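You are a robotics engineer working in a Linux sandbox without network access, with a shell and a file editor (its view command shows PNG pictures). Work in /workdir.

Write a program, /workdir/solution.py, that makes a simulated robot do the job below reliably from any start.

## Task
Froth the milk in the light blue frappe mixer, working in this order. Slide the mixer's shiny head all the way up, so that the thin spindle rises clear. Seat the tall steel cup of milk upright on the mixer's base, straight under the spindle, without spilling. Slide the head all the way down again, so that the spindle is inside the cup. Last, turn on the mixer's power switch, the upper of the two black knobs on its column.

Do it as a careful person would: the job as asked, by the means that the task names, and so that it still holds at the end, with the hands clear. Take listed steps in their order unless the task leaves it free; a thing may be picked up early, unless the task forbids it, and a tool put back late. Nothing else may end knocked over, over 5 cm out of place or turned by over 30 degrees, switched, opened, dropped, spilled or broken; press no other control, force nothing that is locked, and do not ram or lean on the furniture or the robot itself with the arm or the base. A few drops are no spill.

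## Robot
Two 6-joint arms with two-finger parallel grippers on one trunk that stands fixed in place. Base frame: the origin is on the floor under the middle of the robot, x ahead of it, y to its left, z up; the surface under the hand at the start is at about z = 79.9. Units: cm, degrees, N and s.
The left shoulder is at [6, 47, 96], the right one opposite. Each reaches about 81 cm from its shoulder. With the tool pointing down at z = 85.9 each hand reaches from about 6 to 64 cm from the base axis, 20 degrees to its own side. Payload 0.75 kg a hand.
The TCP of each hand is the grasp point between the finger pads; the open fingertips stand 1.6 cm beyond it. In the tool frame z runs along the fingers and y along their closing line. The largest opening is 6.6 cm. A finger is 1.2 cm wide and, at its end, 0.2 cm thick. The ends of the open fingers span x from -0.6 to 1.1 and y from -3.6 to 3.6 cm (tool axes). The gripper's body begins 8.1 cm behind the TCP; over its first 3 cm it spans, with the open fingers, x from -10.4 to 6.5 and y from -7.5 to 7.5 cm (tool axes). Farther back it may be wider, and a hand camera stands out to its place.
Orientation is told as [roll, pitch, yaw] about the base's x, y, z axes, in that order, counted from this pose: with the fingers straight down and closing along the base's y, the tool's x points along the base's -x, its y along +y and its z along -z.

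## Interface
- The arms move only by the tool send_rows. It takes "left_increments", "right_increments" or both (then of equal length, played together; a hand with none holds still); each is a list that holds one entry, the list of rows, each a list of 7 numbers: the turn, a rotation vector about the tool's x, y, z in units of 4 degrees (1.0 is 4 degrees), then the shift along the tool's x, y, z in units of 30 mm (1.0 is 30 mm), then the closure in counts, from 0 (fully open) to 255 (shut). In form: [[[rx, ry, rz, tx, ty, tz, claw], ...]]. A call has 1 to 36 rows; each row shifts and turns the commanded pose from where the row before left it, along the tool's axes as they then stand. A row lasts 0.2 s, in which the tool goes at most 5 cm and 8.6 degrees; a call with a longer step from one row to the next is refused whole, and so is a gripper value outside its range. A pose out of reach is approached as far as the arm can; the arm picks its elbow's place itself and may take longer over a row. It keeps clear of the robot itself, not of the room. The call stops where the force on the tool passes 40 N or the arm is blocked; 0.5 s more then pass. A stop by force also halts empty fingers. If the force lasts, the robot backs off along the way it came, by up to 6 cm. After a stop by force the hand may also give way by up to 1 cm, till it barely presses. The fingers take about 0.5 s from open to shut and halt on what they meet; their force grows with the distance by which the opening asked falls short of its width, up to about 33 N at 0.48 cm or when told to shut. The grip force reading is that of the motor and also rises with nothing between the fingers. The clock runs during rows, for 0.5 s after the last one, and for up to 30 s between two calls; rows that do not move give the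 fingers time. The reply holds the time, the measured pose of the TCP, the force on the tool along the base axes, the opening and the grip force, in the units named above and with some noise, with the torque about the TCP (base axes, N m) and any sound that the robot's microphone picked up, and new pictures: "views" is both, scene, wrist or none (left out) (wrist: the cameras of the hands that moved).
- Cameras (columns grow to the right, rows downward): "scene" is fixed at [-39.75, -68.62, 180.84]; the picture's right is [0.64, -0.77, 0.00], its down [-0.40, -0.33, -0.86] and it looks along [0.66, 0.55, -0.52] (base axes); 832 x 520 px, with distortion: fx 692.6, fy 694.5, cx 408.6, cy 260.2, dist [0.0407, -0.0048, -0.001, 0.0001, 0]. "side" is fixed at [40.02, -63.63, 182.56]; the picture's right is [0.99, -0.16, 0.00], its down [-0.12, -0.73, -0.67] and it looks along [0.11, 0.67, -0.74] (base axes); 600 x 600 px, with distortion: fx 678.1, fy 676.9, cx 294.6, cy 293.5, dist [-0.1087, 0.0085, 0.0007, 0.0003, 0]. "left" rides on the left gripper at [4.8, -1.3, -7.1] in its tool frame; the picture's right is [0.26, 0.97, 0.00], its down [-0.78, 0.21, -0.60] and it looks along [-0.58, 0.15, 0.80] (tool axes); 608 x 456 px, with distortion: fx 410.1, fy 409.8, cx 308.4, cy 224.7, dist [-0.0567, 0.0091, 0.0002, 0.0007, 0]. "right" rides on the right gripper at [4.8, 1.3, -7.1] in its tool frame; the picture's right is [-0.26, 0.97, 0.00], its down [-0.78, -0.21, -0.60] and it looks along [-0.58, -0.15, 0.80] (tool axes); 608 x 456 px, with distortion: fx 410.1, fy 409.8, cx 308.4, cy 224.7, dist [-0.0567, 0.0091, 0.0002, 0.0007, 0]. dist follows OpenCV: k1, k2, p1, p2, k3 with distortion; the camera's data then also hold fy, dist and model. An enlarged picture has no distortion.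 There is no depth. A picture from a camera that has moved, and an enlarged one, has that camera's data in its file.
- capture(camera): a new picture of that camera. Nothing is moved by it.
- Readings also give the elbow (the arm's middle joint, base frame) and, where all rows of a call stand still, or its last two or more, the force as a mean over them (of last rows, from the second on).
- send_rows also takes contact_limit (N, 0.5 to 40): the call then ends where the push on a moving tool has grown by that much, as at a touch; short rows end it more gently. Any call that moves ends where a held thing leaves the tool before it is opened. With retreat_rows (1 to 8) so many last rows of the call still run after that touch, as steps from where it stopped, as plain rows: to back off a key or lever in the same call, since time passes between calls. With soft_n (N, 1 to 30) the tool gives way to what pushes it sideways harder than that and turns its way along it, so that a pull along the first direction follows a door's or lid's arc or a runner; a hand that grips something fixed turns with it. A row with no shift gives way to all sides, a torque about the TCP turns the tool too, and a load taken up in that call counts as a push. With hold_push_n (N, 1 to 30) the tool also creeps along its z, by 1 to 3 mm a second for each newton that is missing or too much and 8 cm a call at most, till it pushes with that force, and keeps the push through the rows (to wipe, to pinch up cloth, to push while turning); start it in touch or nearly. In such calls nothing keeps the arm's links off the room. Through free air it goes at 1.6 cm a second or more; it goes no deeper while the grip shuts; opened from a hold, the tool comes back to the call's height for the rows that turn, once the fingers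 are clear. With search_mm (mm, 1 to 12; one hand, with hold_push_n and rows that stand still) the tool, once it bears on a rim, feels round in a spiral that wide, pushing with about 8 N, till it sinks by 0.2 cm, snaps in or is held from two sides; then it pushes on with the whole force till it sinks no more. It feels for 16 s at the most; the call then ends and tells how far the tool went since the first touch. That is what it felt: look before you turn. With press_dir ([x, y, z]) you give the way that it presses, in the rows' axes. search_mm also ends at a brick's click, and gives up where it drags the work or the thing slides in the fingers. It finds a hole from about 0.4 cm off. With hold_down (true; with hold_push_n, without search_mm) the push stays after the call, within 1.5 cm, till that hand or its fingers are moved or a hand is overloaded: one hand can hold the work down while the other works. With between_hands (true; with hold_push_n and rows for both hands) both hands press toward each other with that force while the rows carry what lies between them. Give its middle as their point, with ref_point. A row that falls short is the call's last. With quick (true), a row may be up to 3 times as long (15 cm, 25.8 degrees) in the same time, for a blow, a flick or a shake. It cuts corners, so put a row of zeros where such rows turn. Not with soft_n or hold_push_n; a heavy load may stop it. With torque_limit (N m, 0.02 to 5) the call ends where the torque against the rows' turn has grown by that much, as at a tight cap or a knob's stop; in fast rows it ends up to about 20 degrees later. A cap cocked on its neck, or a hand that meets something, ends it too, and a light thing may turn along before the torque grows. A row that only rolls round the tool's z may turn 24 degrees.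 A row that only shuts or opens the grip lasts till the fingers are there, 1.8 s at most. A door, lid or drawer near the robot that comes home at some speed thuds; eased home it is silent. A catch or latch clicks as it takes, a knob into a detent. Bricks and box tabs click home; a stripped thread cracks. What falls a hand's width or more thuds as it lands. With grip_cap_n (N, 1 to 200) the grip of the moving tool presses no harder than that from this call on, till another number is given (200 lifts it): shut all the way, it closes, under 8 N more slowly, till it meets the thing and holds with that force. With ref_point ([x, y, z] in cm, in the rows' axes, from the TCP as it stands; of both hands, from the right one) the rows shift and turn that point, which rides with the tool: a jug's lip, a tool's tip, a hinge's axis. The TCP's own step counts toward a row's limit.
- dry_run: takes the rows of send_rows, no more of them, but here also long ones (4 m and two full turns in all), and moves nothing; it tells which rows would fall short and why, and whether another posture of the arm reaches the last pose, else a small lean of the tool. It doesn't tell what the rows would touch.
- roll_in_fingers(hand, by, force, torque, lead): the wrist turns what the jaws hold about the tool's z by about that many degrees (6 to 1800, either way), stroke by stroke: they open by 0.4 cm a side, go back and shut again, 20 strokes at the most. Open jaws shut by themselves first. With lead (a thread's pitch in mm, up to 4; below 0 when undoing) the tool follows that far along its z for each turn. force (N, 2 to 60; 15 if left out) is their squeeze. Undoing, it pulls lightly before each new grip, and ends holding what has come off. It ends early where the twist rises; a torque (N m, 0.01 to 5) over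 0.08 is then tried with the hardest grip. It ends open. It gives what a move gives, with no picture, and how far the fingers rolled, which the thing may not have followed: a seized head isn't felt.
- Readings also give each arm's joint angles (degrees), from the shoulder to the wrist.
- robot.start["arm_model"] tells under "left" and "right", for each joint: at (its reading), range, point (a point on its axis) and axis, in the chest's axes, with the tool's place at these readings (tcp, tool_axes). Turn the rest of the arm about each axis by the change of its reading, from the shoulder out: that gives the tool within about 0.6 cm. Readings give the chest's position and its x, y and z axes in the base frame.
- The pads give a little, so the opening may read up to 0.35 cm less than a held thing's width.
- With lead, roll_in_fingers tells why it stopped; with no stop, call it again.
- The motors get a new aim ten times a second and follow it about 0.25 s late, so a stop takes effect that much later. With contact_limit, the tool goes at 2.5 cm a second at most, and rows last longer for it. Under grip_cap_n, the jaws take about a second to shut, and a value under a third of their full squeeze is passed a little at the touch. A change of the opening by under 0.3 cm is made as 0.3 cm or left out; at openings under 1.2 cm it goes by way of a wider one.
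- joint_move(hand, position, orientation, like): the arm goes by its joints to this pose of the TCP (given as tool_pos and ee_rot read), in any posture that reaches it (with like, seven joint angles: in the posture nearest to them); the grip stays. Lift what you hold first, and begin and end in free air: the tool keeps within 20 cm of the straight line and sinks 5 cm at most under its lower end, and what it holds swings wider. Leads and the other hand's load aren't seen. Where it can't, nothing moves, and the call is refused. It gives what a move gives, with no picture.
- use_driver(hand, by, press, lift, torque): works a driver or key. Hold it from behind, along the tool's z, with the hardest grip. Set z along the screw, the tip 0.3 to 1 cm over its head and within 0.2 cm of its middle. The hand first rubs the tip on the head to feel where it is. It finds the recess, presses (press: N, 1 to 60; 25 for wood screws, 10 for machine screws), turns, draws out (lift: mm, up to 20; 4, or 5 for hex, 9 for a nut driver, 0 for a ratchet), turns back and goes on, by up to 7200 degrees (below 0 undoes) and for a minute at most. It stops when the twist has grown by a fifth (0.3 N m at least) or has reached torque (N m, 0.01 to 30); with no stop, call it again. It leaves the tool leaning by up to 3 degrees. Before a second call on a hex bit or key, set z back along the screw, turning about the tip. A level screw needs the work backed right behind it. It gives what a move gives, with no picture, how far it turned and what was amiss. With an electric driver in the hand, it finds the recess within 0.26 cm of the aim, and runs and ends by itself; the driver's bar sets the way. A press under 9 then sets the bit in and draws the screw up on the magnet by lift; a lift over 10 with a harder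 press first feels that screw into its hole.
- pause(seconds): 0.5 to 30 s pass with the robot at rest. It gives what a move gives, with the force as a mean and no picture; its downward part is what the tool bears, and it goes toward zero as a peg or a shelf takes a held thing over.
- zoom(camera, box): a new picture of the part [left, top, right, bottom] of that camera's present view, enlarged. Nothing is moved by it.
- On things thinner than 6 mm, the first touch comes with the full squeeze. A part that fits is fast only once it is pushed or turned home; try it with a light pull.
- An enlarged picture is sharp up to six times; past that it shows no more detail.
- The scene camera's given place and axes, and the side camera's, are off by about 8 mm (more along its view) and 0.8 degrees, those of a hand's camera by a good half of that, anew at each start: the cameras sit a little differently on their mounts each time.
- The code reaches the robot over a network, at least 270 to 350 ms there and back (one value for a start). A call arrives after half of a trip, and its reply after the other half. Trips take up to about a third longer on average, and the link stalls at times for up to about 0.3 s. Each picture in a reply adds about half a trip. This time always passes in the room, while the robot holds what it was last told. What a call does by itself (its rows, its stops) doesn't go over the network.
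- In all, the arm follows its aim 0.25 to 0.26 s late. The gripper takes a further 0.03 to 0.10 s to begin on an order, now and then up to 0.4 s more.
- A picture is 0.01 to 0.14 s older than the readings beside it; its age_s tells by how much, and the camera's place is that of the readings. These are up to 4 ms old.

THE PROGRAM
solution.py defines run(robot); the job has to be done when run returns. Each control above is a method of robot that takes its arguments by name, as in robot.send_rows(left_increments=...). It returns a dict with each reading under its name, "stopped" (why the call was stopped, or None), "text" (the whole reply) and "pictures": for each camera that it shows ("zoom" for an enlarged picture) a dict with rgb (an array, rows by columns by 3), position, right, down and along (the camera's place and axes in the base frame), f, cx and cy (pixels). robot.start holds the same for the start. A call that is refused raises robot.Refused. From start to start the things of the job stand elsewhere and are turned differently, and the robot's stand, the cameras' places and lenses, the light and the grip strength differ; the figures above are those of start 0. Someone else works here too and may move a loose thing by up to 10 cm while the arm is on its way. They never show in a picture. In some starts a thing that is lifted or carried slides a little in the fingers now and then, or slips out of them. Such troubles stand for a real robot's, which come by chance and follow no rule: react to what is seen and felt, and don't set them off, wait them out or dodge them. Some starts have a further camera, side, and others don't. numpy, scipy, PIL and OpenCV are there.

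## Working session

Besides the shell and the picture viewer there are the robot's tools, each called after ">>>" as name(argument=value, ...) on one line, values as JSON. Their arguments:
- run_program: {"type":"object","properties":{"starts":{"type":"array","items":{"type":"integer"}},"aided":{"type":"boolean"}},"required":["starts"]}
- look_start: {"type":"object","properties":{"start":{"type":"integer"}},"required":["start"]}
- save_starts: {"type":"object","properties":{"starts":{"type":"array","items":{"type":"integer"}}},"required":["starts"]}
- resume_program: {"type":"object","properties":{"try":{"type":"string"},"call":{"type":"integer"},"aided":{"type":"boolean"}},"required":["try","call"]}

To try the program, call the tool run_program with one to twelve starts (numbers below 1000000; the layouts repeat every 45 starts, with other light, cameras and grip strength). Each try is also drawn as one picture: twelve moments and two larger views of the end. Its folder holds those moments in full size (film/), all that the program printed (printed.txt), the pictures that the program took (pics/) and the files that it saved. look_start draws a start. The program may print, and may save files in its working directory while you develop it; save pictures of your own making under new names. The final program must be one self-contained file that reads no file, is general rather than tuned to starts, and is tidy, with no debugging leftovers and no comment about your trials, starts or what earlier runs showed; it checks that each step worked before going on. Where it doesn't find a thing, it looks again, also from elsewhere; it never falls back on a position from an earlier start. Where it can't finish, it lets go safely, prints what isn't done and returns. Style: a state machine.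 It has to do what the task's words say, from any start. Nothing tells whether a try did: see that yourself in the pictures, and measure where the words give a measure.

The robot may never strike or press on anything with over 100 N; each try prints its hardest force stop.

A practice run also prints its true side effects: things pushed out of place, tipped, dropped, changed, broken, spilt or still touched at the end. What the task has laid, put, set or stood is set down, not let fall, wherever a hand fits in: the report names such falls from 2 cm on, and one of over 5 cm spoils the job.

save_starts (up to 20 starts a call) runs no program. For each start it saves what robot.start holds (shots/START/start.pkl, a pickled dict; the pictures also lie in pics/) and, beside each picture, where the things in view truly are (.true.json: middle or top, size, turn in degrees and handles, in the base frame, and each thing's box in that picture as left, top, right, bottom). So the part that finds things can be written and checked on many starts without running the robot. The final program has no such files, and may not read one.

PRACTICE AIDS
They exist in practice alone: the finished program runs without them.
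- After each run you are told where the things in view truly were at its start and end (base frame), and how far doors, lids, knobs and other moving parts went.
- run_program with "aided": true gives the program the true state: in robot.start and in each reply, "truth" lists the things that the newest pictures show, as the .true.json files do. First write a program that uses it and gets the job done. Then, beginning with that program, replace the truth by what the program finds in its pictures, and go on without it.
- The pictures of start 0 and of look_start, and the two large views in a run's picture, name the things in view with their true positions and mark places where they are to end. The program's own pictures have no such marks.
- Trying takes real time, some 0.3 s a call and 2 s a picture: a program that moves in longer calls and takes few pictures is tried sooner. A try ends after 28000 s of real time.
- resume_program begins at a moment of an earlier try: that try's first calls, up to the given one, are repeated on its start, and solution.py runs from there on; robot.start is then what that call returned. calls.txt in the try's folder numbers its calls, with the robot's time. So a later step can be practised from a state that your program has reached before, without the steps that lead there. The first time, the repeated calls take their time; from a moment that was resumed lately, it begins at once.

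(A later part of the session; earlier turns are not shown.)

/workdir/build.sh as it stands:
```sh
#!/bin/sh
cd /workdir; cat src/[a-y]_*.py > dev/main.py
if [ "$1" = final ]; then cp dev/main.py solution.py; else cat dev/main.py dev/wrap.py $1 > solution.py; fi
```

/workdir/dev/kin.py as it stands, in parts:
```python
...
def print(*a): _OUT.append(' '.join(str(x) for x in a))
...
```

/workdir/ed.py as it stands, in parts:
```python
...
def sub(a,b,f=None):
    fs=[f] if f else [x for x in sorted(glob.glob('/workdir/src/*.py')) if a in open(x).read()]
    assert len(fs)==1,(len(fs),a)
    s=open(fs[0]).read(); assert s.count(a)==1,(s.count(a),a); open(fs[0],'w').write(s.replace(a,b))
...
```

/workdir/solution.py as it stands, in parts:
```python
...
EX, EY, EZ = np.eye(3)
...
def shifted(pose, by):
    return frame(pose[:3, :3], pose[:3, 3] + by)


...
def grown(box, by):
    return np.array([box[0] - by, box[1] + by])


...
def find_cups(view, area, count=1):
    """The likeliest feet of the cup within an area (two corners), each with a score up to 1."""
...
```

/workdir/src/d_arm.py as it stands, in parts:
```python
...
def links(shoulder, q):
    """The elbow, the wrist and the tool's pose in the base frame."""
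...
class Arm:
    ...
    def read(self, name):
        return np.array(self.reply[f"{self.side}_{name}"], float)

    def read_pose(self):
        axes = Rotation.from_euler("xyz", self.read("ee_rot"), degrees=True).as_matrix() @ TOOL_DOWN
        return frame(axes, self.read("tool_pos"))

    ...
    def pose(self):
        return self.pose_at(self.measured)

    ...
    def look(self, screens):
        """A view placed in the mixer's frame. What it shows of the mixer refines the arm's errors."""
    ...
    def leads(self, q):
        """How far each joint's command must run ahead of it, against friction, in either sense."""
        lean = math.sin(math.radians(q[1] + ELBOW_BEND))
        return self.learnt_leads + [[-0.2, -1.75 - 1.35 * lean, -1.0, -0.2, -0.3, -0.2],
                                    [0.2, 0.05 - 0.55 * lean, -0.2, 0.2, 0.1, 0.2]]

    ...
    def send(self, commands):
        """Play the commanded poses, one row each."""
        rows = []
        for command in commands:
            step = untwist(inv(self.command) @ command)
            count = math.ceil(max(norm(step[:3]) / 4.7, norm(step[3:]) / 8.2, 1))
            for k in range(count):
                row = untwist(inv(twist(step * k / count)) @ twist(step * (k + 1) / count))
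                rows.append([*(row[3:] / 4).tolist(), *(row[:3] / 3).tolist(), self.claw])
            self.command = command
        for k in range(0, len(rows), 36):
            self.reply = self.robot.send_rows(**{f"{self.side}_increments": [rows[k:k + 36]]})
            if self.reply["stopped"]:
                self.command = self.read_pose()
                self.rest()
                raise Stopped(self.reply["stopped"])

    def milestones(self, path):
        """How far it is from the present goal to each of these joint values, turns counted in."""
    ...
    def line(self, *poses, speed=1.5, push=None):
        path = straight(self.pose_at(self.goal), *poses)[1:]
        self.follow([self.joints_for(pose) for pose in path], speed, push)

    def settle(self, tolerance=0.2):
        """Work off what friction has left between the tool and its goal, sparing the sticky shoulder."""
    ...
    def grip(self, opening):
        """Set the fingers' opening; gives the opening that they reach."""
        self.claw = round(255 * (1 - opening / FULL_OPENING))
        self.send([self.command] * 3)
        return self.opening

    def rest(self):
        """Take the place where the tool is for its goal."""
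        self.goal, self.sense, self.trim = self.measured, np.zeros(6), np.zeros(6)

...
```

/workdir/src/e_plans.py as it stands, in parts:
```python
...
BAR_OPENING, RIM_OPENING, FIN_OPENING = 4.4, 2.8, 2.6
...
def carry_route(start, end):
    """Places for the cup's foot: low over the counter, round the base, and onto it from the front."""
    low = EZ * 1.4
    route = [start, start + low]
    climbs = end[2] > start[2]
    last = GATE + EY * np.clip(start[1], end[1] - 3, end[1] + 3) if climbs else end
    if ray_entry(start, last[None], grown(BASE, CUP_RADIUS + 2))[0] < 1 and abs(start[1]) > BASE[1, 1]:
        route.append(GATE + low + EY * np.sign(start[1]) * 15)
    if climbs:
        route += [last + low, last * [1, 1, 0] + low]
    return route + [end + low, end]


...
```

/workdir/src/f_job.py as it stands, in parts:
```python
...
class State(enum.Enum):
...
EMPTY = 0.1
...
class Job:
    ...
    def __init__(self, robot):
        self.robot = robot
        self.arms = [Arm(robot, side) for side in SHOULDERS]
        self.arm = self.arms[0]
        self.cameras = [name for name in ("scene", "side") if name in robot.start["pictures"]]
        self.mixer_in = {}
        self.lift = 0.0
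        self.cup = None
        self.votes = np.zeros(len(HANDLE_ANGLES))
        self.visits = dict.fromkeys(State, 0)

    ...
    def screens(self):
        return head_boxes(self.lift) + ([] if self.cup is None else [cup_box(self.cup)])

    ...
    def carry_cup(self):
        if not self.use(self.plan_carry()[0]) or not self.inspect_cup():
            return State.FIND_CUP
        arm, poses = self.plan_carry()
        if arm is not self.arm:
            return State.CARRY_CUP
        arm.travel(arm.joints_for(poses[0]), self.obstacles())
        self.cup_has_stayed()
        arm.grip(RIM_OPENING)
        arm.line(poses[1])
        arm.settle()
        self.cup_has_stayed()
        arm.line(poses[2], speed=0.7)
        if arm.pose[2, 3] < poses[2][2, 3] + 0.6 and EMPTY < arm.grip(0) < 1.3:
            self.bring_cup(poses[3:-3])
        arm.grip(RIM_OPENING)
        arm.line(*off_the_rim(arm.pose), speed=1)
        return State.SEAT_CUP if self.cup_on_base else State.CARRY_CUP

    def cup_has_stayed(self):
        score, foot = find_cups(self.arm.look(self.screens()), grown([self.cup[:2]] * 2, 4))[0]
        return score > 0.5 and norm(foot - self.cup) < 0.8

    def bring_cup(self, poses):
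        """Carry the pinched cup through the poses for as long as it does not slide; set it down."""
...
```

```bash
cd /workdir && for d in runs/025_start1 runs/024_start3 runs/025_start10 runs/025_start9 runs/025_start12 runs/025_start41; do echo $d; grep -B1 -A2 "stopped in\|blocked" $d/out.txt | sed -E 's/stopped in row/STOP/; s/ C\[[^]]*\] t[0-9]+ h-?[0-9]+//' | cut -c1-230 | head -24; done; grep -B3 -A3 "cups 0.19" runs/025_start12/out.txt | cut -c1-200
```

```text
runs/025_start1
237.0 r line<switch_on [4.8 -11. 21.9] e [0.1 -0. 0. ] F [-23 -15 1] w 2.59 q [35 47 63 -161 32 -17] H0.0 K0.0
240.2 r line<switch_on [7. -9.9 22.3] e [0. 0. 0.] F [2 2 0] w 2.62 q [35 52 52 -157 26 -21] H0.0 K0.0 STOP 11 (right hand): the force on the tool passed its limit at 40 N (the readings are from after the stop); the commanded pose
241.8 r line<switch_on [6.9 -10.1 23.6] e [-0. -0.2 1.3] F [25 16 -5] w 2.59 q [35 52 52 -157 27 -20] H0.0 K-0.0
243.4 r relax<switch_on [6.9 -10.2 23.7] e [0. -0.1 0. ] F [3 2 -6] w 2.59 q [34 51 52 -158 27 -19] H0.0 K-0.0
245.0 r grip<switch_on [6.8 -10.1 23.7] e [-0. 0. 0.] F [2 4 -1] w 1.47 q [35 51 52 -157 27 -21] H0.0 K0.9
247.7 r switch_on [7. -10.4 23.7] e [0. 0. 0.] F [-16 -9 1] w 1.65 q [34 51 52 -157 27 8] H0.0 K17.3 STOP 10 (right hand): the force on the tool passed its limit at 52 N (the readings are from after the stop); the commanded pose i
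249.3 r relax<switch_on [7. -10.4 23.7] e [-0. 0. 0.] F [-14 -6 -2] w 1.65 q [34 51 52 -157 27 8] H0.0 K17.2
250.4 r grip<switch_on [7. -10.4 23.7] e [0. 0. 0.] F [-5 -1 -2] w 2.62 q [34 51 52 -157 27 8] H0.0 K16.3 STOP 1 (right hand): the force on the tool passed its limit at 52 N (the readings are from after the stop); the commanded po
251.8 r grip<back_off [7. -10.4 23.7] e [0. -0. -0.] F [-5 -1 -1] w 2.62 q [34 51 52 -157 27 8] H0.0 K16.3
254.5 r line<back_off [1.7 -13.1 24. ] e [0.1 -0.4 1.4] F [21 15 -5] w 2.66 q [35 39 76 -161 40 14] H0.0 K16.3
runs/024_start3
157.6 l carry_cup [4.1 12.2 10.4] e [0. -0.2 0.2] F [-33 19 -6] w 0.44 q [-31 55 34 -13 52 13] H12.0 K0.0
159.3 l carry_cup [4.1 12.3 11. ] e [0. 0. 0.] F [5 -2 1] w 0.44 q [-31 55 33 -13 54 12] H12.0 K0.0 STOP 5 (left hand): the force on the tool passed its limit at 40 N (the readings are from after the stop); the commanded pose is n
162.0 l carry_cup [3.7 12.4 11.7] e [0. 0. 0.] F [11 -6 4] w 0.44 q [-31 55 31 -13 56 12] H12.0 K0.0 STOP 7 (left hand): the force on the tool passed its limit at 40 N (the readings are from after the stop); the commanded pose is 
163.7 l carry_cup [3.6 12.5 12.4] e [0. 0. 0.] F [14 -8 3] w 0.44 q [-31 54 31 -13 57 13] H12.0 K0.0 STOP 5 (left hand): the force on the tool passed its limit at 40 N (the readings are from after the stop); the commanded pose is 
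166.1 l carry_cup [3.3 12.7 14.9] e [0. 0. 0.] F [17 -9 4] w 0.44 q [-31 53 30 -14 59 13] H12.0 K0.0 STOP 7 (left hand): the force on the tool passed its limit at 40 N (the readings are from after the stop); the commanded pose is 
168.3 l carry_cup [2.8 13. 18.2] e [0.1 0.1 1.1] F [-13 7 -12] w 0.44 q [-30 51 28 -14 62 13] H12.0 K0.0
170.4 l carry_cup [3.2 12.9 15.5] e [0.1 0.1 0.6] F [5 -4 -5] w 0.44 q [-30 51 33 -14 57 13] H12.0 K0.0
--
177.7 l carry_cup [4.1 12.6 11. ] e [0.3 0. 0.8] F [22 -12 2] w 0.44 q [-31 54 36 -12 51 12] H12.0 K0.0
180.7 l carry_cup [3.7 12.8 13.4] e [0. 0. 0.] F [13 -7 3] w 0.44 q [-31 51 36 -12 53 12] H12.0 K0.0 STOP 11 (left hand): the force on the tool passed its limit at 40 N (the readings are from after the stop); the commanded pose is
182.5 l carry_cup [3.6 12.9 13.8] e [0. 0. 0.] F [2 0 0] w 0.44 q [-31 51 36 -13 53 12] H12.0 K0.0 STOP 5 (left hand): the force on the tool passed its limit at 40 N (the readings are from after the stop); the commanded pose is no
185.5 l carry_cup [3.2 13.1 16.1] e [0. 0. 0.] F [14 -8 4] w 0.44 q [-31 49 35 -13 55 12] H12.0 K0.0 STOP 11 (left hand): the force on the tool passed its limit at 40 N (the readings are from after the stop); the commanded pose is
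187.5 l carry_cup [3.1 13.2 18.2] e [0. 0. 0.] F [5 -3 2] w 0.44 q [-30 48 34 -14 57 13] H12.0 K0.0 STOP 7 (left hand): the force on the tool passed its limit at 40 N (the readings are from after the stop); the commanded pose is n
191.1 l carry_cup [4. 12.7 10.9] e [0.2 0.3 0.6] F [-9 5 1] w 0.44 q [-31 53 37 -12 51 13] H12.0 K0.0
193.8 l carry_cup [3.7 12.7 11.6] e [0. 0. 0.] F [-2 1 -1] w 0.44 q [-31 53 36 -13 53 13] H12.0 K0.0 STOP 7 (left hand): the force on the tool passed its limit at 40 N (the readings are from after the stop); the commanded pose is 
196.5 l carry_cup [3.5 12.9 13. ] e [0. 0. 0.] F [15 -8 2] w 0.37 q [-31 52 35 -13 54 13] H12.0 K0.0 STOP 7 (left hand): the force on the tool passed its limit at 40 N (the readings are from after the stop); the commanded pose is 
198.7 l carry_cup [3.3 13.1 15.1] e [0.1 0.1 0.6] F [20 -12 -1] w 0.37 q [-30 51 34 -13 57 13] H12.0 K0.0
200.6 l carry_cup [3.4 13.2 13.2] e [0.1 0.1 0.2] F [11 -8 -4] w 0.37 q [-30 51 37 -13 53 13] H12.0 K0.0
--
211.1 l carry_cup [4.1 12.6 11.5] e [0.3 0.2 1.3] F [-19 13 -4] w 0.27 q [-31 53 37 -13 51 13] H12.0 K0.0
213.2 l carry_cup [3.9 12.5 12.1] e [0. 0. 0.] F [-6 5 -2] w 0.27 q [-31 53 35 -13 52 13] H12.0 K0.0 STOP 7 (left hand): the force on the tool passed its limit at 40 N (the readings are from after the stop); the commanded pose is 
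215.7 l carry_cup [3.8 12.6 13.8] e [0. 0. 0.] F [11 -6 3] w 0.27 q [-31 52 34 -13 54 13] H12.0 K0.0 STOP 9 (left hand): the force on the tool passed its limit at 40 N (the readings are from after the stop); the commanded pose is 
217.7 l carry_cup [3.8 12.6 15.2] e [0. 0. 0.] F [1 0 0] w 0.27 q [-31 51 33 -14 55 13] H12.0 K0.0 STOP 6 (left hand): the force on the tool passed its limit at 40 N (the readings are from after the stop); the commanded pose is no
219.9 l carry_cup [3.7 12.8 16.1] e [0. 0. 0.] F [15 -9 3] w 0.27 q [-30 50 33 -14 55 13] H12.0 K0.0 STOP 8 (left hand): the force on the tool passed its limit at 40 N (the readings are from after the stop); the commanded pose is 
runs/025_start10
runs/025_start9
runs/025_start12
274.3 r settle<switch_on [4.8 -11.2 22.1] e [0. 0. -0.1] F [4 1 6] w 2.58 q [17 40 74 153 31 23] H0.0 K0.0
277.5 r line<switch_on [6.9 -10. 22.2] e [0. 0. 0.] F [-11 -5 -2] w 2.53 q [18 45 65 152 27 25] H0.0 K0.0 STOP 10 (right hand): the force on the tool passed its limit at 40 N (the readings are from after the stop); the commanded p
279.1 r line<switch_on [6.9 -10. 22.3] e [-0. -0. -0.2] F [0 -1 -12] w 2.51 q [18 45 66 152 27 26] H0.0 K-0.0
280.7 r relax<switch_on [6.9 -10. 22.2] e [-0. 0. -0.] F [8 3 -5] w 2.53 q [18 45 66 153 27 25] H0.0 K-0.0
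runs/025_start41
cups 0.43 [20.16 26.38 -3. ] 0.41 [4.68 25.58 -3. ] 0.34 [12.33 1.74 0. ]
cups 0.44 [20.08 26.15 -3. ]
cups 0.53 [4.33 25.32 -3. ]
cups 0.19 [10.02 0.51 0. ]
cups 0.47 [6.47 -25.97 -3. ] 0.43 [22.16 -29.75 -3. ] 0.38 [9.93 -20.01 -3. ]
cups 0.47 [6.3 -25.79 -3. ]
cups 0.36 [22.45 -30.03 -3. ]
```

```bash
cd /workdir && cat > st.py <<'EOF'
import pickle,sys,numpy as np
np.set_printoptions(suppress=True,precision=2,linewidth=200)
for d in sys.argv[1:]:
    L=[e for e in pickle.load(open(f'runs/{d}/log.pkl','rb')) if 'r' in e]
    idx=[i for i,e in enumerate(L) if e['r']['stopped']]
    print(d,idx)
    show=sorted({j for i in idx for j in range(i-4,min(i+9,len(L)))})[:34]
    for j in show:
        e=L[j]; print(j,e['tag'][:18].ljust(18),'cmd-q',(e['cmd']-e['q'])[[0,1,2,4]],'dq',(e['q']-L[j-1]['q'])[[0,1,2,4]].round(1),'STOP '+e['r']['stopped'][95:] if e['r']['stopped'] else '')
EOF
python3 st.py 025_start1 025_start12
```

```text
025_start1 [80, 84, 86]
76 travel<look_at     cmd-q [-0.25 -0.02 -0.8   0.37] dq [ -3.8  27.8 -39.7  19.4] 
77 grip<switch_on     cmd-q [-0.27 -0.03 -0.71  0.32] dq [ 0.   0.  -0.1  0. ] 
78 travel<switch_on   cmd-q [-0.07  0.04 -0.67 -0.3 ] dq [ -9.2  12.7  24.2 -18.6] 
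79 line<switch_on     cmd-q [-0.15 -0.2  -0.42 -0.15] dq [ -0.8   9.6 -20.  -10.4] 
80 line<switch_on     cmd-q [0. 0. 0. 0.] dq [ -0.3   5.7 -11.8  -6.1] STOP e from after the stop); the commanded pose is now the measured one
81 line<switch_on     cmd-q [-0.17 -1.94  0.41  0.1 ] dq [-0.  -0.9 -0.1  0.6] 
82 relax<switch_on    cmd-q [ 0.01 -1.34 -0.48 -0.14] dq [-0.1 -0.   0.1  0.1] 
83 grip<switch_on     cmd-q [-0.25 -1.31 -0.41 -0.03] dq [ 0.3 -0.  -0.1 -0.1] 
84 switch_on          cmd-q [0. 0. 0. 0.] dq [-0.3  0.   0.1  0.2] STOP e from after the stop); the commanded pose is now the measured one
85 relax<switch_on    cmd-q [-0.15 -1.36 -0.4  -0.06] dq [ 0. -0.  0.  0.] 
86 grip<switch_on     cmd-q [0. 0. 0. 0.] dq [ 0.  -0.  -0.  -0.1] STOP  from after the stop); the commanded pose is now the measured one
87 grip<back_off      cmd-q [ 0.01  0.02 -0.01  0.04] dq [-0. -0.  0. -0.] 
88 line<back_off      cmd-q [ 0.07 -1.68  0.42  0.02] dq [  0.9 -12.7  24.6  13.1] 
89 travel<look_at     cmd-q [-0.1   1.64 -1.45 -0.02] dq [  9.5 -15.9 -16.1  20.8] 
90 grip<look_at       cmd-q [-0.08  1.38 -1.14 -0.09] dq [-0.   0.3 -0.3  0.1] 
91 grip<switch_on     cmd-q [-0.09  1.36 -1.11 -0.1 ] dq [ 0.  0. -0.  0.] 
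92 travel<switch_on   cmd-q [-0.19  1.26 -0.6  -0.05] dq [ -9.   13.3  23.2 -18.3] 
93 line<switch_on     cmd-q [-0.14  1.04 -0.45 -0.09] dq [ -1.    9.8 -19.8 -10.2] 
94 settle<switch_on   cmd-q [-0.09  0.96  0.44 -0.25] dq [ 0.   0.1  0.5 -0.6] 
025_start12 [99]
95 grip<switch_on     cmd-q [-0.29  0.12 -0.6  -0.07] dq [-0.   0.3 -0.5  0.6] 
96 travel<switch_on   cmd-q [-0.36 -0.02 -0.46  0.33] dq [-10.   18.3  11.   -5.1] 
97 line<switch_on     cmd-q [ 0.21 -0.08 -0.18  0.03] dq [  1.3   8.6 -17.2  -8.4] 
98 settle<switch_on   cmd-q [ 0.19 -0.1   0.51  0.53] dq [ 0.2  0.   0.4 -0.1] 
99 line<switch_on     cmd-q [0. 0. 0. 0.] dq [ 0.8  4.7 -9.1 -4.1] STOP e from after the stop); the commanded pose is now the measured one
100 line<switch_on     cmd-q [-0.26 -2.48 -0.99  0.07] dq [ 0.  -0.1  0.1 -0. ] 
101 relax<switch_on    cmd-q [-0.31 -1.22 -0.55  0.03] dq [ 0.2 -0.   0.2  0. ] 
102 grip<switch_on     cmd-q [-0.27 -1.24 -0.55 -0.06] dq [-0.   0.   0.   0.1] 
103 switch_on          cmd-q [-0.03 -1.03 -0.38  0.15] dq [-0.2 -0.2 -0.2 -0.2] 
104 relax<switch_on    cmd-q [-0.16 -1.27 -0.34  0.05] dq [ 0.  0. -0.  0.] 
105 grip<switch_on     cmd-q [-0.09 -1.25 -0.31  0.04] dq [-0.1 -0.  -0.   0. ] 
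106 line<switch_on     cmd-q [-0.39 -1.21  0.36  0.38] dq [ -2.6 -15.8  28.9  13.9] 
107 travel<look_at     cmd-q [-0.23  1.8  -1.43  0.56] dq [ 10.4 -17.1 -13.1   3.5] 
```

```bash
cd /workdir && cat ed.py && python3 - <<'EOF'
from ed import *
sub('''                self.command = self.read_pose()
                self.rest()
''','''                self.rest()
                sag = self.leads(self.goal).mean(0) * [0, 1, 0, 0, 0, 0]
                self.command = links(self.shoulder, self.goal + sag)[2]
''','src/d_arm.py')
sub('''    if climbs:
        route += [last + low, last * [1, 1, 0] + low]
    return route + [end + low, end]
''','''    if climbs:
        return route + [last + low, last * [1, 1, 0] + EZ, end + 0.6 * EZ, end]
    return route + [end + low, end]
''','src/e_plans.py')
sub('''        self.cup_has_stayed()
        arm.grip(RIM_OPENING)
        arm.line(poses[1])
        arm.settle()
        self.cup_has_stayed()
        arm.line(poses[2], speed=0.7)
        if arm.pose[2, 3] < poses[2][2, 3] + 0.6 and EMPTY < arm.grip(0) < 1.3:
            self.bring_cup(poses[3:-3])
''','''        arm.grip(RIM_OPENING)
        arm.line(poses[1])
        arm.settle()
        if not self.cup_has_stayed():
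            arm.line(poses[0])
            return State.CARRY_CUP
        arm.line(poses[2], speed=0.7)
        too_high = arm.pose[2, 3] - poses[2][2, 3]
        if too_high < 0.6 and EMPTY < arm.grip(0) < 1.3:
            self.bring_cup([shifted(pose, EZ * too_high) for pose in poses[3:-3]])
''','src/f_job.py')
sub('''        score, foot = find_cups(self.arm.look(self.screens()), grown([self.cup[:2]] * 2, 4))[0]
        return score > 0.5 and norm(foot - self.cup) < 0.8
''','''        """A last look from just above the rim. A doubt about one place is raised only once."""
        score, foot = find_cups(self.arm.look(self.screens()), grown([self.cup[:2]] * 2, 4))[0]
        if any(norm(place - self.cup) < 0.8 for place in self.doubted + [foot] * (score > 0.5)):
            return True
        self.doubted.append(self.cup)
        return False
'''.replace("[foot] * (score > 0.5)","([foot] if score > 0.5 else [])"),'src/f_job.py')
sub('''        self.cup = None
        self.votes''','''        self.cup, self.doubted = None, []
        self.votes''','src/f_job.py')
EOF
./build.sh; python3 -c "import ast;ast.parse(open('solution.py').read())"
```

```text
import glob
def sub(a,b,f=None):
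    fs=[f] if f else [x for x in sorted(glob.glob('/workdir/src/*.py')) if a in open(x).read()]
    assert len(fs)==1,(len(fs),a)
    s=open(fs[0]).read(); assert s.count(a)==1,(s.count(a),a); open(fs[0],'w').write(s.replace(a,b))
def between(start,end,new):
    fs=[x for x in sorted(glob.glob('/workdir/src/*.py')) if start in open(x).read()]
    assert len(fs)==1,(len(fs),start)
    s=open(fs[0]).read(); i=s.index(start); j=s.index(end,i+1) if end else len(s); open(fs[0],'w').write(s[:i]+new+s[j:])
```

>>> run_program(starts=[3,14,15,16,19,20,21,22], aided=true)

```text
start 3: the program ran to its end; ended at 309 s after 131 calls; force stops 0; side effects: none; picture: runs/027_start3/film.png
truly, at the start (base frame, cm): mixer head middle [61.8, -4.3, 106.8], slid to 12.0 (shut 0.0, open 12.0); tall mixer cup middle [64.6, 11.9, 85.7], turned -58.0 degrees; mixer cup stand top [60.8, -4.4, 82.9], turned -88.0 degrees; power switch of the frappe mixer middle [70.0, -13.6, 105.4], turned to 0.0 degrees (shut 0.0, open 90.0); juicer cover middle [47.6, 51.0, 117.4], turned to 0.0 degrees (shut 0.0, open 95.0); sparkling water key middle [51.7, -47.7, 114.4], slid to -0.0 (shut 0.0, open 0.4); still water key middle [51.3, -37.7, 114.4], slid to -0.0 (shut 0.0, open 0.4); juicer start key middle [47.7, 48.3, 131.9], slid to -0.0 (shut 0.0, open 0.4); power switch of the orange juicer middle [47.3, 37.2, 131.9], turned to 90.0 degrees (shut 0.0, open 90.0); right squeezing drum middle [57.8, 44.6, 118.9], turned to -0.0 degrees (shut 0.0, open 360.0); left squeezing drum middle [57.3, 58.6, 118.9], turned to -0.0 degrees (shut 0.0, open 360.0); soda gas valve middle [66.9, -58.2, 113.9], turned to 0.0 degrees (shut 0.0, open 180.0); peel drawer middle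 [53.6, 61.4, 88.4], slid to 0.0 (shut 0.0, open 11.0); power switch of the cream whipper middle [54.0, -78.1, 99.9], turned to 90.0 degrees (shut 0.0, open 90.0); white-lidded ginseng canister middle [28.1, 80.7, 88.1], turned -88.0 degrees
truly, at the end (base frame, cm): mixer head middle [61.8, -4.3, 106.8], slid to 12.0 (shut 0.0, open 12.0); tall mixer cup middle [61.6, -2.6, 88.7], turned -121.0 degrees; power switch of the frappe mixer middle [70.0, -13.6, 105.4], turned to 90.0 degrees (shut 0.0, open 90.0); juicer cover middle [47.6, 51.0, 117.4], turned to 0.0 degrees (shut 0.0, open 95.0); sparkling water key middle [51.7, -47.7, 114.4], slid to -0.0 (shut 0.0, open 0.4); still water key middle [51.3, -37.7, 114.4], slid to -0.0 (shut 0.0, open 0.4); juicer start key middle [47.7, 48.3, 131.9], slid to -0.0 (shut 0.0, open 0.4); power switch of the orange juicer middle [47.3, 37.2, 131.9], turned to 90.0 degrees (shut 0.0, open 90.0); right squeezing drum middle [57.8, 44.6, 118.9], turned to -0.0 degrees (shut 0.0, open 360.0); left squeezing drum middle [57.3, 58.6, 118.9], turned to -0.0 degrees (shut 0.0, open 360.0); soda gas valve middle [66.9, -58.2, 113.9], turned to 0.0 degrees (shut 0.0, open 180.0); peel drawer middle [53.6, 61.4, 88.4], slid to 0.0 (shut 0.0, open 11.0); power switch of the cream whipper middle [54.0, -78.1, 99.9], turned to 90.0 degrees (shut 0.0, open 90.0); white-lidded ginseng canister middle [28.1, 80.7, 88.1], turned -88.0 degrees
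truly, parts that move: mixer head slides from 0 (shut) to 120 (open) mm: 120 at the start, -0 to 120 on the way, 120 at the end; power switch of the frappe mixer turns from 0 (shut) to 90 (open) degrees: 0 at the start, 0 to 90 on the way, 90 at the end; juicer cover turns from 0 (shut) to 95 (open) degrees: 0 at the start, 0 to 0 on the way, 0 at the end; sparkling water key slides from 0 (shut) to 4 (open) mm: -0 at the start, -0 to -0 on the way, -0 at the end; still water key slides from 0 (shut) to 4 (open) mm: -0 at the start, -0 to -0 on the way, -0 at the end; juicer start key slides from 0 (shut) to 4 (open) mm: -0 at the start, -0 to -0 on the way, -0 at the end; power switch of the orange juicer turns from 0 (shut) to 90 (open) degrees: 90 at the start, 90 to 90 on the way, 90 at the end; right squeezing drum turns from 0 (shut) to 360 (open) degrees: -0 at the start, -0 to -0 on the way, -0 at the end
Done: the cup is seated, the head is down and the power is on.
[1, 1, 1, 2, 2, 1, 2, 1, 0] stops 0

start 14: the program ran to its end; ended at 294 s after 124 calls; force stops 0; side effects: none; picture: runs/027_start14/film.png
truly, at the start (base frame, cm): mixer head middle [64.9, -4.3, 107.8], slid to 12.0 (shut 0.0, open 12.0); tall mixer cup middle [57.8, 27.2, 86.7], turned -126.0 degrees; mixer cup stand top [63.9, -4.2, 83.9], turned -94.0 degrees; power switch of the frappe mixer middle [72.0, -14.3, 106.4], turned to 0.0 degrees (shut 0.0, open 90.0); sparkling water key middle [50.1, -46.2, 115.4], slid to -0.0 (shut 0.0, open 0.4); still water key middle [50.9, -36.3, 115.4], slid to -0.0 (shut 0.0, open 0.4); juicer cover middle [56.7, 52.3, 118.4], turned to 0.0 degrees (shut 0.0, open 95.0); power switch of the orange juicer middle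 [54.9, 38.6, 132.9], turned to 90.0 degrees (shut 0.0, open 90.0); juicer start key middle [56.5, 49.6, 132.9], slid to -0.0 (shut 0.0, open 0.4); right squeezing drum middle [66.2, 44.8, 119.9], turned to -0.0 degrees (shut 0.0, open 360.0); power switch of the cream whipper middle [49.1, -76.8, 100.9], turned to 90.0 degrees (shut 0.0, open 90.0); left squeezing drum middle [67.2, 58.8, 119.9], turned to -0.0 degrees (shut 0.0, open 360.0)
truly, at the end (base frame, cm): mixer head middle [64.9, -4.3, 107.8], slid to 12.0 (shut 0.0, open 12.0); tall mixer cup middle [65.9, -4.7, 89.7], turned 158.0 degrees; mixer cup stand top [63.9, -4.2, 83.9], turned -94.0 degrees; power switch of the frappe mixer middle [72.0, -14.3, 106.4], turned to 90.0 degrees (shut 0.0, open 90.0); sparkling water key middle [50.1, -46.2, 115.4], slid to -0.0 (shut 0.0, open 0.4); still water key middle [50.9, -36.3, 115.4], slid to -0.0 (shut 0.0, open 0.4); juicer cover middle [56.7, 52.3, 118.4], turned to 0.0 degrees (shut 0.0, open 95.0); power switch of the orange juicer middle [54.9, 38.6, 132.9], turned to 90.0 degrees (shut 0.0, open 90.0); juicer start key middle [56.5, 49.6, 132.9], slid to -0.0 (shut 0.0, open 0.4); right squeezing drum middle [66.2, 44.8, 119.9], turned to -0.0 degrees (shut 0.0, open 360.0); power switch of the cream whipper middle [49.1, -76.8, 100.9], turned to 90.0 degrees (shut 0.0, open 90.0); left squeezing drum middle [67.2, 58.8, 119.9], turned to -0.0 degrees (shut 0.0, open 360.0)
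truly, parts that move: mixer head slides from 0 (shut) to 120 (open) mm: 120 at the start, -0 to 120 on the way, 120 at the end; power switch of the frappe mixer turns from 0 (shut) to 90 (open) degrees: 0 at the start, 0 to 90 on the way, 90 at the end; sparkling water key slides from 0 (shut) to 4 (open) mm: -0 at the start, -0 to -0 on the way, -0 at the end; still water key slides from 0 (shut) to 4 (open) mm: -0 at the start, -0 to -0 on the way, -0 at the end; juicer cover turns from 0 (shut) to 95 (open) degrees: 0 at the start, 0 to 0 on the way, 0 at the end; power switch of the orange juicer turns from 0 (shut) to 90 (open) degrees: 90 at the start, 90 to 90 on the way, 90 at the end; juicer start key slides from 0 (shut) to 4 (open) mm: -0 at the start, -0 to -0 on the way, -0 at the end; right squeezing drum turns from 0 (shut) to 360 (open) degrees: -0 at the start, -0 to -0 on the way, -0 at the end
Done: the cup is seated, the head is down and the power is on.
[1, 1, 1, 2, 2, 1, 2, 1, 0] stops 0

start 15: the program ran to its end; ended at 272 s after 115 calls; force stops 2, the hardest at 40 N; side effects: none; picture: runs/027_start15/film.png
truly, at the start (base frame, cm): mixer head middle [62.3, -1.0, 107.0], slid to 12.0 (shut 0.0, open 12.0); tall mixer cup middle [58.8, 16.6, 85.8], turned -62.0 degrees; mixer cup stand top [61.3, -1.0, 83.1], turned -90.0 degrees; power switch of the frappe mixer middle [70.2, -10.5, 105.6], turned to 0.0 degrees (shut 0.0, open 90.0); sparkling water key middle [50.8, -44.0, 114.6], slid to -0.0 (shut 0.0, open 0.4); juicer cover middle [49.8, 54.8, 117.6], turned to 0.0 degrees (shut 0.0, open 95.0); still water key middle [50.8, -34.0, 114.6], slid to -0.0 (shut 0.0, open 0.4); power switch of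 the orange juicer middle [49.0, 41.0, 132.1], turned to 90.0 degrees (shut 0.0, open 90.0); juicer start key middle [49.8, 52.0, 132.1], slid to -0.0 (shut 0.0, open 0.4); right squeezing drum middle [59.8, 48.0, 119.1], turned to -0.0 degrees (shut 0.0, open 360.0); left squeezing drum middle [59.8, 62.0, 119.1], turned to -0.0 degrees (shut 0.0, open 360.0); soda gas valve middle [65.7, -55.0, 114.1], turned to 0.0 degrees (shut 0.0, open 180.0); power switch of the cream whipper middle [52.2, -74.5, 100.1], turned to 90.0 degrees (shut 0.0, open 90.0); peel drawer middle [56.2, 65.0, 88.6], slid to 0.0 (shut 0.0, open 11.0)
truly, at the end (base frame, cm): mixer head middle [62.3, -1.0, 107.0], slid to 12.0 (shut 0.0, open 12.0); tall mixer cup middle [62.1, 0.8, 88.8], turned -97.0 degrees; mixer cup stand top [61.3, -1.0, 83.1], turned -90.0 degrees; power switch of the frappe mixer middle [70.2, -10.5, 105.6], turned to 89.6 degrees (shut 0.0, open 90.0); sparkling water key middle [50.8, -44.0, 114.6], slid to -0.0 (shut 0.0, open 0.4); juicer cover middle [49.8, 54.8, 117.6], turned to 0.0 degrees (shut 0.0, open 95.0); still water key middle [50.8, -34.0, 114.6], slid to -0.0 (shut 0.0, open 0.4); power switch of the orange juicer middle [49.0, 41.0, 132.1], turned to 90.0 degrees (shut 0.0, open 90.0); juicer start key middle [49.8, 52.0, 132.1], slid to -0.0 (shut 0.0, open 0.4); right squeezing drum middle [59.8, 48.0, 119.1], turned to -0.0 degrees (shut 0.0, open 360.0); left squeezing drum middle [59.8, 62.0, 119.1], turned to -0.0 degrees (shut 0.0, open 360.0); soda gas valve middle [65.7, -55.0, 114.1], turned to 0.0 degrees (shut 0.0, open 180.0); power switch of the cream whipper middle [52.2, -74.5, 100.1], turned to 90.0 degrees (shut 0.0, open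 90.0); peel drawer middle [56.2, 65.0, 88.6], slid to 0.0 (shut 0.0, open 11.0)
truly, parts that move: mixer head slides from 0 (shut) to 120 (open) mm: 120 at the start, -0 to 120 on the way, 120 at the end; power switch of the frappe mixer turns from 0 (shut) to 90 (open) degrees: 0 at the start, 0 to 90 on the way, 89.6 at the end; sparkling water key slides from 0 (shut) to 4 (open) mm: -0 at the start, -0 to -0 on the way, -0 at the end; juicer cover turns from 0 (shut) to 95 (open) degrees: 0 at the start, 0 to 0 on the way, 0 at the end; still water key slides from 0 (shut) to 4 (open) mm: -0 at the start, -0 to -0 on the way, -0 at the end; power switch of the orange juicer turns from 0 (shut) to 90 (open) degrees: 90 at the start, 90 to 90 on the way, 90 at the end; juicer start key slides from 0 (shut) to 4 (open) mm: -0 at the start, -0 to -0 on the way, -0 at the end; right squeezing drum turns from 0 (shut) to 360 (open) degrees: -0 at the start, -0 to -0 on the way, -0 at the end
Done: the cup is seated, the head is down and the power is on.
[1, 1, 1, 1, 2, 1, 2, 1, 0] stops 2

start 16: the program ran to its end; ended at 313 s after 130 calls; force stops 0; side effects: none; picture: runs/027_start16/film.png
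truly, at the start (base frame, cm): mixer head middle [64.8, -4.0, 106.8], slid to 12.0 (shut 0.0, open 12.0); tall mixer cup middle [57.5, 12.9, 85.7], turned -77.0 degrees; mixer cup stand top [63.8, -3.9, 82.9], turned -94.0 degrees; power switch of the frappe mixer middle [71.9, -14.0, 105.4], turned to 0.0 degrees (shut 0.0, open 90.0); sparkling water key middle [50.2, -46.1, 114.4], slid to -0.0 (shut 0.0, open 0.4); still water key middle [50.9, -36.1, 114.4], slid to -0.0 (shut 0.0, open 0.4); juicer cover middle [56.3, 52.5, 117.4], turned to 0.0 degrees (shut 0.0, open 95.0); power switch of the orange juicer middle [54.6, 38.8, 131.9], turned to 90.0 degrees (shut 0.0, open 90.0); juicer start key middle [56.1, 49.8, 131.9], slid to -0.0 (shut 0.0, open 0.4); right squeezing drum middle [65.8, 45.0, 118.9], turned to -0.0 degrees (shut 0.0, open 360.0); power switch of the cream whipper middle [49.4, -76.6, 99.9], turned to 90.0 degrees (shut 0.0, open 90.0); left squeezing drum middle [66.8, 59.0, 118.9], turned to -0.0 degrees (shut 0.0, open 360.0)
truly, at the end (base frame, cm): mixer head middle [64.8, -4.0, 106.8], slid to 12.0 (shut 0.0, open 12.0); tall mixer cup middle [65.6, -3.8, 88.7], turned 177.0 degrees; mixer cup stand top [63.8, -3.9, 82.9], turned -94.0 degrees; power switch of the frappe mixer middle [71.9, -14.0, 105.4], turned to 90.0 degrees (shut 0.0, open 90.0); sparkling water key middle [50.2, -46.1, 114.4], slid to -0.0 (shut 0.0, open 0.4); still water key middle [50.9, -36.1, 114.4], slid to -0.0 (shut 0.0, open 0.4); juicer cover middle [56.3, 52.5, 117.4], turned to 0.0 degrees (shut 0.0, open 95.0); power switch of the orange juicer middle [54.6, 38.8, 131.9], turned to 90.0 degrees (shut 0.0, open 90.0); juicer start key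 middle [56.1, 49.8, 131.9], slid to -0.0 (shut 0.0, open 0.4); right squeezing drum middle [65.8, 45.0, 118.9], turned to -0.0 degrees (shut 0.0, open 360.0); power switch of the cream whipper middle [49.4, -76.6, 99.9], turned to 90.0 degrees (shut 0.0, open 90.0); left squeezing drum middle [66.8, 59.0, 118.9], turned to -0.0 degrees (shut 0.0, open 360.0)
truly, parts that move: mixer head slides from 0 (shut) to 120 (open) mm: 120 at the start, -0 to 120 on the way, 120 at the end; power switch of the frappe mixer turns from 0 (shut) to 90 (open) degrees: 0 at the start, 0 to 90 on the way, 90 at the end; sparkling water key slides from 0 (shut) to 4 (open) mm: -0 at the start, -0 to -0 on the way, -0 at the end; still water key slides from 0 (shut) to 4 (open) mm: -0 at the start, -0 to -0 on the way, -0 at the end; juicer cover turns from 0 (shut) to 95 (open) degrees: 0 at the start, 0 to 0 on the way, 0 at the end; power switch of the orange juicer turns from 0 (shut) to 90 (open) degrees: 90 at the start, 90 to 90 on the way, 90 at the end; juicer start key slides from 0 (shut) to 4 (open) mm: -0 at the start, -0 to -0 on the way, -0 at the end; right squeezing drum turns from 0 (shut) to 360 (open) degrees: -0 at the start, -0 to -0 on the way, -0 at the end
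Done: the cup is seated, the head is down and the power is on.
[1, 1, 1, 2, 2, 1, 2, 1, 0] stops 0

start 19: the program ran to its end; ended at 306 s after 132 calls; force stops 0; side effects: none; picture: runs/027_start19/film.png
truly, at the start (base frame, cm): mixer head middle [66.2, -9.4, 107.8], slid to 12.0 (shut 0.0, open 12.0); tall mixer cup middle [63.4, 15.0, 86.6], turned -110.0 degrees; mixer cup stand top [65.3, -9.3, 83.9], turned -93.0 degrees; power switch of the frappe mixer middle [73.7, -19.2, 106.4], turned to 0.0 degrees (shut 0.0, open 90.0); sparkling water key middle [52.8, -51.8, 115.4], slid to -0.0 (shut 0.0, open 0.4); still water key middle [53.2, -41.8, 115.4], slid to -0.0 (shut 0.0, open 0.4); juicer cover middle [56.4, 46.9, 118.3], turned to 0.0 degrees (shut 0.0, open 95.0); juicer start key middle [56.3, 44.1, 132.9], slid to -0.0 (shut 0.0, open 0.4); power switch of the orange juicer middle [55.0, 33.2, 132.9], turned to 90.0 degrees (shut 0.0, open 90.0); right squeezing drum middle [66.1, 39.7, 119.9], turned to -0.0 degrees (shut 0.0, open 360.0); left squeezing drum middle [66.7, 53.7, 119.9], turned to -0.0 degrees (shut 0.0, open 360.0); white-lidded ginseng canister middle [39.3, 78.0, 89.1], turned -93.0 degrees; peel drawer middle [63.3, 56.8, 89.3], slid to 0.0 (shut 0.0, open 11.0); power switch of the cream whipper middle [52.7, -82.3, 100.9], turned to 90.0 degrees (shut 0.0, open 90.0)
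truly, at the end (base frame, cm): mixer head middle [66.2, -9.4, 107.8], slid to 12.0 (shut 0.0, open 12.0); tall mixer cup middle [66.9, -9.6, 89.6], turned 163.0 degrees; mixer cup stand top [65.3, -9.3, 83.9], turned -93.0 degrees; power switch of the frappe mixer middle [73.7, -19.2, 106.4], turned to 90.0 degrees (shut 0.0, open 90.0); sparkling water key middle [52.8, -51.8, 115.4], slid to -0.0 (shut 0.0, open 0.4); still water key middle [53.2, -41.8, 115.4], slid to -0.0 (shut 0.0, open 0.4); juicer cover middle [56.4, 46.9, 118.3], turned to 0.0 degrees (shut 0.0, open 95.0); juicer start key middle [56.3, 44.1, 132.9], slid to -0.0 (shut 0.0, open 0.4); power switch of the orange juicer middle [55.0, 33.2, 132.9], turned to 90.0 degrees (shut 0.0, open 90.0); right squeezing drum middle [66.1, 39.7, 119.9], turned to -0.0 degrees (shut 0.0, open 360.0); left squeezing drum middle [66.7, 53.7, 119.9], turned to -0.0 degrees (shut 0.0, open 360.0); white-lidded ginseng canister middle [39.3, 78.0, 89.1], turned -93.0 degrees; peel drawer middle [63.3, 56.8, 89.3], slid to 0.0 (shut 0.0, open 11.0); power switch of the cream whipper middle [52.7, -82.3, 100.9], turned to 90.0 degrees (shut 0.0, open 90.0)
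truly, parts that move: mixer head slides from 0 (shut) to 120 (open) mm: 120 at the start, -0 to 120 on the way, 120 at the end; power switch of the frappe mixer turns from 0 (shut) to 90 (open) degrees: 0 at the start, 0 to 90 on the way, 90 at the end; sparkling water key slides from 0 (shut) to 4 (open) mm: -0 at the start, -0 to -0 on the way, -0 at the end; still water key slides from 0 (shut) to 4 (open) mm: -0 at the start, -0 to -0 on the way, -0 at the end; juicer cover turns from 0 (shut) to 95 (open) degrees: 0 at the start, 0 to 0 on the way, 0 at the end; juicer start key slides from 0 (shut) to 4 (open) mm: -0 at the start, -0 to -0 on the way, -0 at the end; power switch of the orange juicer turns from 0 (shut) to 90 (open) degrees: 90 at the start, 90 to 90 on the way, 90 at the end; right squeezing drum turns from 0 (shut) to 360 (open) degrees: -0 at the start, -0 to -0 on the way, -0 at the end
Done: the cup is seated, the head is down and the power is on.
[1, 1, 1, 2, 2, 1, 2, 1, 0] stops 0

start 20: the program ran to its end; ended at 260 s after 109 calls; force stops 0; side effects: none; picture: runs/027_start20/film.png
truly, at the start (base frame, cm): mixer head middle [72.2, -14.3, 106.2], slid to 12.0 (shut 0.0, open 12.0); tall mixer cup middle [53.0, -6.1, 85.0], turned -95.0 degrees; mixer cup stand top [71.3, -14.4, 82.3], turned -85.0 degrees; power switch of the frappe mixer middle [80.9, -23.1, 104.8], turned to 0.0 degrees (shut 0.0, open 90.0); juicer cover middle [55.1, 40.2, 116.7], turned to 0.0 degrees (shut 0.0, open 95.0); juicer start key middle [55.3, 37.5, 131.3], slid to -0.0 (shut 0.0, open 0.4); still water key middle [63.6, -48.1, 113.8], slid to -0.0 (shut 0.0, open 0.4); left squeezing drum middle [64.4, 48.3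, 118.3], turned to -0.0 degrees (shut 0.0, open 360.0); white-lidded ginseng canister middle [34.1, 68.8, 87.5], turned -85.0 degrees; power switch of the orange juicer middle [55.5, 26.5, 131.3], turned to 90.0 degrees (shut 0.0, open 90.0); right squeezing drum middle [65.6, 34.3, 118.3], turned to -0.0 degrees (shut 0.0, open 360.0); peel drawer middle [60.6, 51.0, 87.7], slid to 0.0 (shut 0.0, open 11.0); mixer rinse key middle [52.6, 81.9, 102.5], slid to -0.0 (shut 0.0, open 0.4)
truly, at the end (base frame, cm): mixer head middle [72.2, -14.3, 106.2], slid to 12.0 (shut 0.0, open 12.0); tall mixer cup middle [72.3, -12.9, 88.0], turned -130.0 degrees; mixer cup stand top [71.3, -14.4, 82.3], turned -85.0 degrees; power switch of the frappe mixer middle [80.9, -23.1, 104.8], turned to 90.0 degrees (shut 0.0, open 90.0); juicer cover middle [55.1, 40.2, 116.7], turned to 0.0 degrees (shut 0.0, open 95.0); juicer start key middle [55.3, 37.5, 131.3], slid to -0.0 (shut 0.0, open 0.4); still water key middle [63.6, -48.1, 113.8], slid to -0.0 (shut 0.0, open 0.4); left squeezing drum middle [64.4, 48.3, 118.3], turned to -0.0 degrees (shut 0.0, open 360.0); white-lidded ginseng canister middle [34.1, 68.8, 87.5], turned -85.0 degrees; power switch of the orange juicer middle [55.5, 26.5, 131.3], turned to 90.0 degrees (shut 0.0, open 90.0); right squeezing drum middle [65.6, 34.3, 118.3], turned to -0.0 degrees (shut 0.0, open 360.0); peel drawer middle [60.6, 51.0, 87.7], slid to 0.0 (shut 0.0, open 11.0); mixer rinse key middle [52.6, 81.9, 102.5], slid to -0.0 (shut 0.0, open 0.4)
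truly, parts that move: mixer head slides from 0 (shut) to 120 (open) mm: 120 at the start, -0 to 120 on the way, 120 at the end; power switch of the frappe mixer turns from 0 (shut) to 90 (open) degrees: 0 at the start, 0 to 90 on the way, 90 at the end; juicer cover turns from 0 (shut) to 95 (open) degrees: 0 at the start, 0 to 0 on the way, 0 at the end; juicer start key slides from 0 (shut) to 4 (open) mm: -0 at the start, -0 to -0 on the way, -0 at the end; still water key slides from 0 (shut) to 4 (open) mm: -0 at the start, -0 to -0 on the way, -0 at the end; left squeezing drum turns from 0 (shut) to 360 (open) degrees: -0 at the start, -0 to -0 on the way, -0 at the end; power switch of the orange juicer turns from 0 (shut) to 90 (open) degrees: 90 at the start, 90 to 90 on the way, 90 at the end; right squeezing drum turns from 0 (shut) to 360 (open) degrees: -0 at the start, -0 to -0 on the way, -0 at the end
Done: the cup is seated, the head is down and the power is on.
[1, 1, 1, 1, 2, 1, 2, 1, 0] stops 0

start 21: the program ran to its end; ended at 294 s after 125 calls; force stops 0; side effects: none; picture: runs/027_start21/film.png
truly, at the start (base frame, cm): mixer head middle [63.7, -1.8, 107.6], slid to 12.0 (shut 0.0, open 12.0); tall mixer cup middle [61.4, 12.4, 86.5], turned 15.0 degrees; mixer cup stand top [62.7, -1.8, 83.7], turned -91.0 degrees; power switch of the frappe mixer middle [71.4, -11.5, 106.2], turned to 0.0 degrees (shut 0.0, open 90.0); sparkling water key middle [51.3, -44.6, 115.2], slid to -0.0 (shut 0.0, open 0.4); juicer cover middle [52.4, 54.2, 118.2], turned to 0.0 degrees (shut 0.0, open 95.0); still water key middle [51.5, -34.6, 115.2], slid to -0.0 (shut 0.0, open 0.4); power switch of the orange juicer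 middle [51.3, 40.5, 132.7], turned to 90.0 degrees (shut 0.0, open 90.0); juicer start key middle [52.3, 51.4, 132.7], slid to -0.0 (shut 0.0, open 0.4); right squeezing drum middle [62.2, 47.2, 119.7], turned to -0.0 degrees (shut 0.0, open 360.0); left squeezing drum middle [62.5, 61.2, 119.7], turned to -0.0 degrees (shut 0.0, open 360.0); power switch of the cream whipper middle [52.0, -75.1, 100.7], turned to 90.0 degrees (shut 0.0, open 90.0); peel drawer middle [59.0, 64.3, 89.2], slid to 0.0 (shut 0.0, open 11.0)
truly, at the end (base frame, cm): mixer head middle [63.7, -1.8, 107.6], slid to 12.0 (shut 0.0, open 12.0); tall mixer cup middle [61.3, -1.9, 89.5], turned 5.0 degrees; mixer cup stand top [62.7, -1.8, 83.7], turned -91.0 degrees; power switch of the frappe mixer middle [71.4, -11.5, 106.2], turned to 89.5 degrees (shut 0.0, open 90.0); sparkling water key middle [51.3, -44.6, 115.2], slid to -0.0 (shut 0.0, open 0.4); juicer cover middle [52.4, 54.2, 118.2], turned to 0.0 degrees (shut 0.0, open 95.0); still water key middle [51.5, -34.6, 115.2], slid to -0.0 (shut 0.0, open 0.4); power switch of the orange juicer middle [51.3, 40.5, 132.7], turned to 90.0 degrees (shut 0.0, open 90.0); juicer start key middle [52.3, 51.4, 132.7], slid to -0.0 (shut 0.0, open 0.4); right squeezing drum middle [62.2, 47.2, 119.7], turned to -0.0 degrees (shut 0.0, open 360.0); left squeezing drum middle [62.5, 61.2, 119.7], turned to -0.0 degrees (shut 0.0, open 360.0); power switch of the cream whipper middle [52.0, -75.1, 100.7], turned to 90.0 degrees (shut 0.0, open 90.0); peel drawer middle [59.0, 64.3, 89.2], slid to 0.0 (shut 0.0, open 11.0)
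truly, parts that move: mixer head slides from 0 (shut) to 120 (open) mm: 120 at the start, -0 to 120 on the way, 120 at the end; power switch of the frappe mixer turns from 0 (shut) to 90 (open) degrees: 0 at the start, 0 to 90 on the way, 89.5 at the end; sparkling water key slides from 0 (shut) to 4 (open) mm: -0 at the start, -0 to -0 on the way, -0 at the end; juicer cover turns from 0 (shut) to 95 (open) degrees: 0 at the start, 0 to 0 on the way, 0 at the end; still water key slides from 0 (shut) to 4 (open) mm: -0 at the start, -0 to -0 on the way, -0 at the end; power switch of the orange juicer turns from 0 (shut) to 90 (open) degrees: 90 at the start, 90 to 90 on the way, 90 at the end; juicer start key slides from 0 (shut) to 4 (open) mm: -0 at the start, -0 to -0 on the way, -0 at the end; right squeezing drum turns from 0 (shut) to 360 (open) degrees: -0 at the start, -0 to -0 on the way, -0 at the end
Done: the cup is seated, the head is down and the power is on.
[1, 1, 1, 2, 2, 1, 2, 1, 0] stops 0

start 22: the program ran to its end; ended at 323 s after 140 calls; force stops 1, the hardest at 40 N; side effects: none; picture: runs/027_start22/film.png
truly, at the start (base frame, cm): mixer head middle [62.5, 3.8, 107.1], slid to 12.0 (shut 0.0, open 12.0); tall mixer cup middle [42.0, 36.8, 85.9], turned 125.0 degrees; mixer cup stand top [61.5, 3.8, 83.2], turned -92.0 degrees; power switch of the frappe mixer middle [70.0, -6.0, 105.7], turned to 0.0 degrees (shut 0.0, open 90.0); sparkling water key middle [49.2, -38.7, 114.7], slid to -0.0 (shut 0.0, open 0.4); juicer cover middle [52.4, 60.0, 117.6], turned to 0.0 degrees (shut 0.0, open 95.0); power switch of the orange juicer middle [51.0, 46.3, 132.2], turned to 90.0 degrees (shut 0.0, open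 90.0); still water key middle [49.6, -28.7, 114.7], slid to -0.0 (shut 0.0, open 0.4); juicer start key middle [52.2, 57.3, 132.2], slid to -0.0 (shut 0.0, open 0.4); power switch of the cream whipper middle [49.3, -69.2, 100.2], turned to 90.0 degrees (shut 0.0, open 90.0); cream key middle [49.4, -82.2, 108.7], slid to -0.0 (shut 0.0, open 0.4)
truly, at the end (base frame, cm): mixer head middle [62.5, 3.8, 107.1], slid to 12.0 (shut 0.0, open 12.0); tall mixer cup middle [63.1, 2.4, 88.9], turned 139.0 degrees; mixer cup stand top [61.5, 3.8, 83.2], turned -92.0 degrees; power switch of the frappe mixer middle [70.0, -6.0, 105.7], turned to 0.0 degrees (shut 0.0, open 90.0); sparkling water key middle [49.2, -38.7, 114.7], slid to -0.0 (shut 0.0, open 0.4); juicer cover middle [52.4, 60.0, 117.6], turned to 0.0 degrees (shut 0.0, open 95.0); power switch of the orange juicer middle [51.0, 46.3, 132.2], turned to 90.0 degrees (shut 0.0, open 90.0); still water key middle [49.6, -28.7, 114.7], slid to -0.0 (shut 0.0, open 0.4); juicer start key middle [52.2, 57.3, 132.2], slid to -0.0 (shut 0.0, open 0.4); power switch of the cream whipper middle [49.3, -69.2, 100.2], turned to 90.0 degrees (shut 0.0, open 90.0); cream key middle [49.4, -82.2, 108.7], slid to -0.0 (shut 0.0, open 0.4)
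truly, parts that move: mixer head slides from 0 (shut) to 120 (open) mm: 120 at the start, -0 to 120 on the way, 120 at the end; power switch of the frappe mixer turns from 0 (shut) to 90 (open) degrees: 0 at the start, 0 to 0 on the way, 0 at the end; sparkling water key slides from 0 (shut) to 4 (open) mm: -0 at the start, -0 to -0 on the way, -0 at the end; juicer cover turns from 0 (shut) to 95 (open) degrees: 0 at the start, 0 to 0 on the way, 0 at the end; power switch of the orange juicer turns from 0 (shut) to 90 (open) degrees: 90 at the start, 90 to 90 on the way, 90 at the end; still water key slides from 0 (shut) to 4 (open) mm: -0 at the start, -0 to -0 on the way, -0 at the end; juicer start key slides from 0 (shut) to 4 (open) mm: -0 at the start, -0 to -0 on the way, -0 at the end; power switch of the cream whipper turns from 0 (shut) to 90 (open) degrees: 90 at the start, 90 to 90 on the way, 90 at the end
Could not turn on the power: the right arm has no free way. Not done: turn on the power, let the milk froth.
[1, 1, 1, 3, 2, 1, 1, 0, 0] stops 1
```

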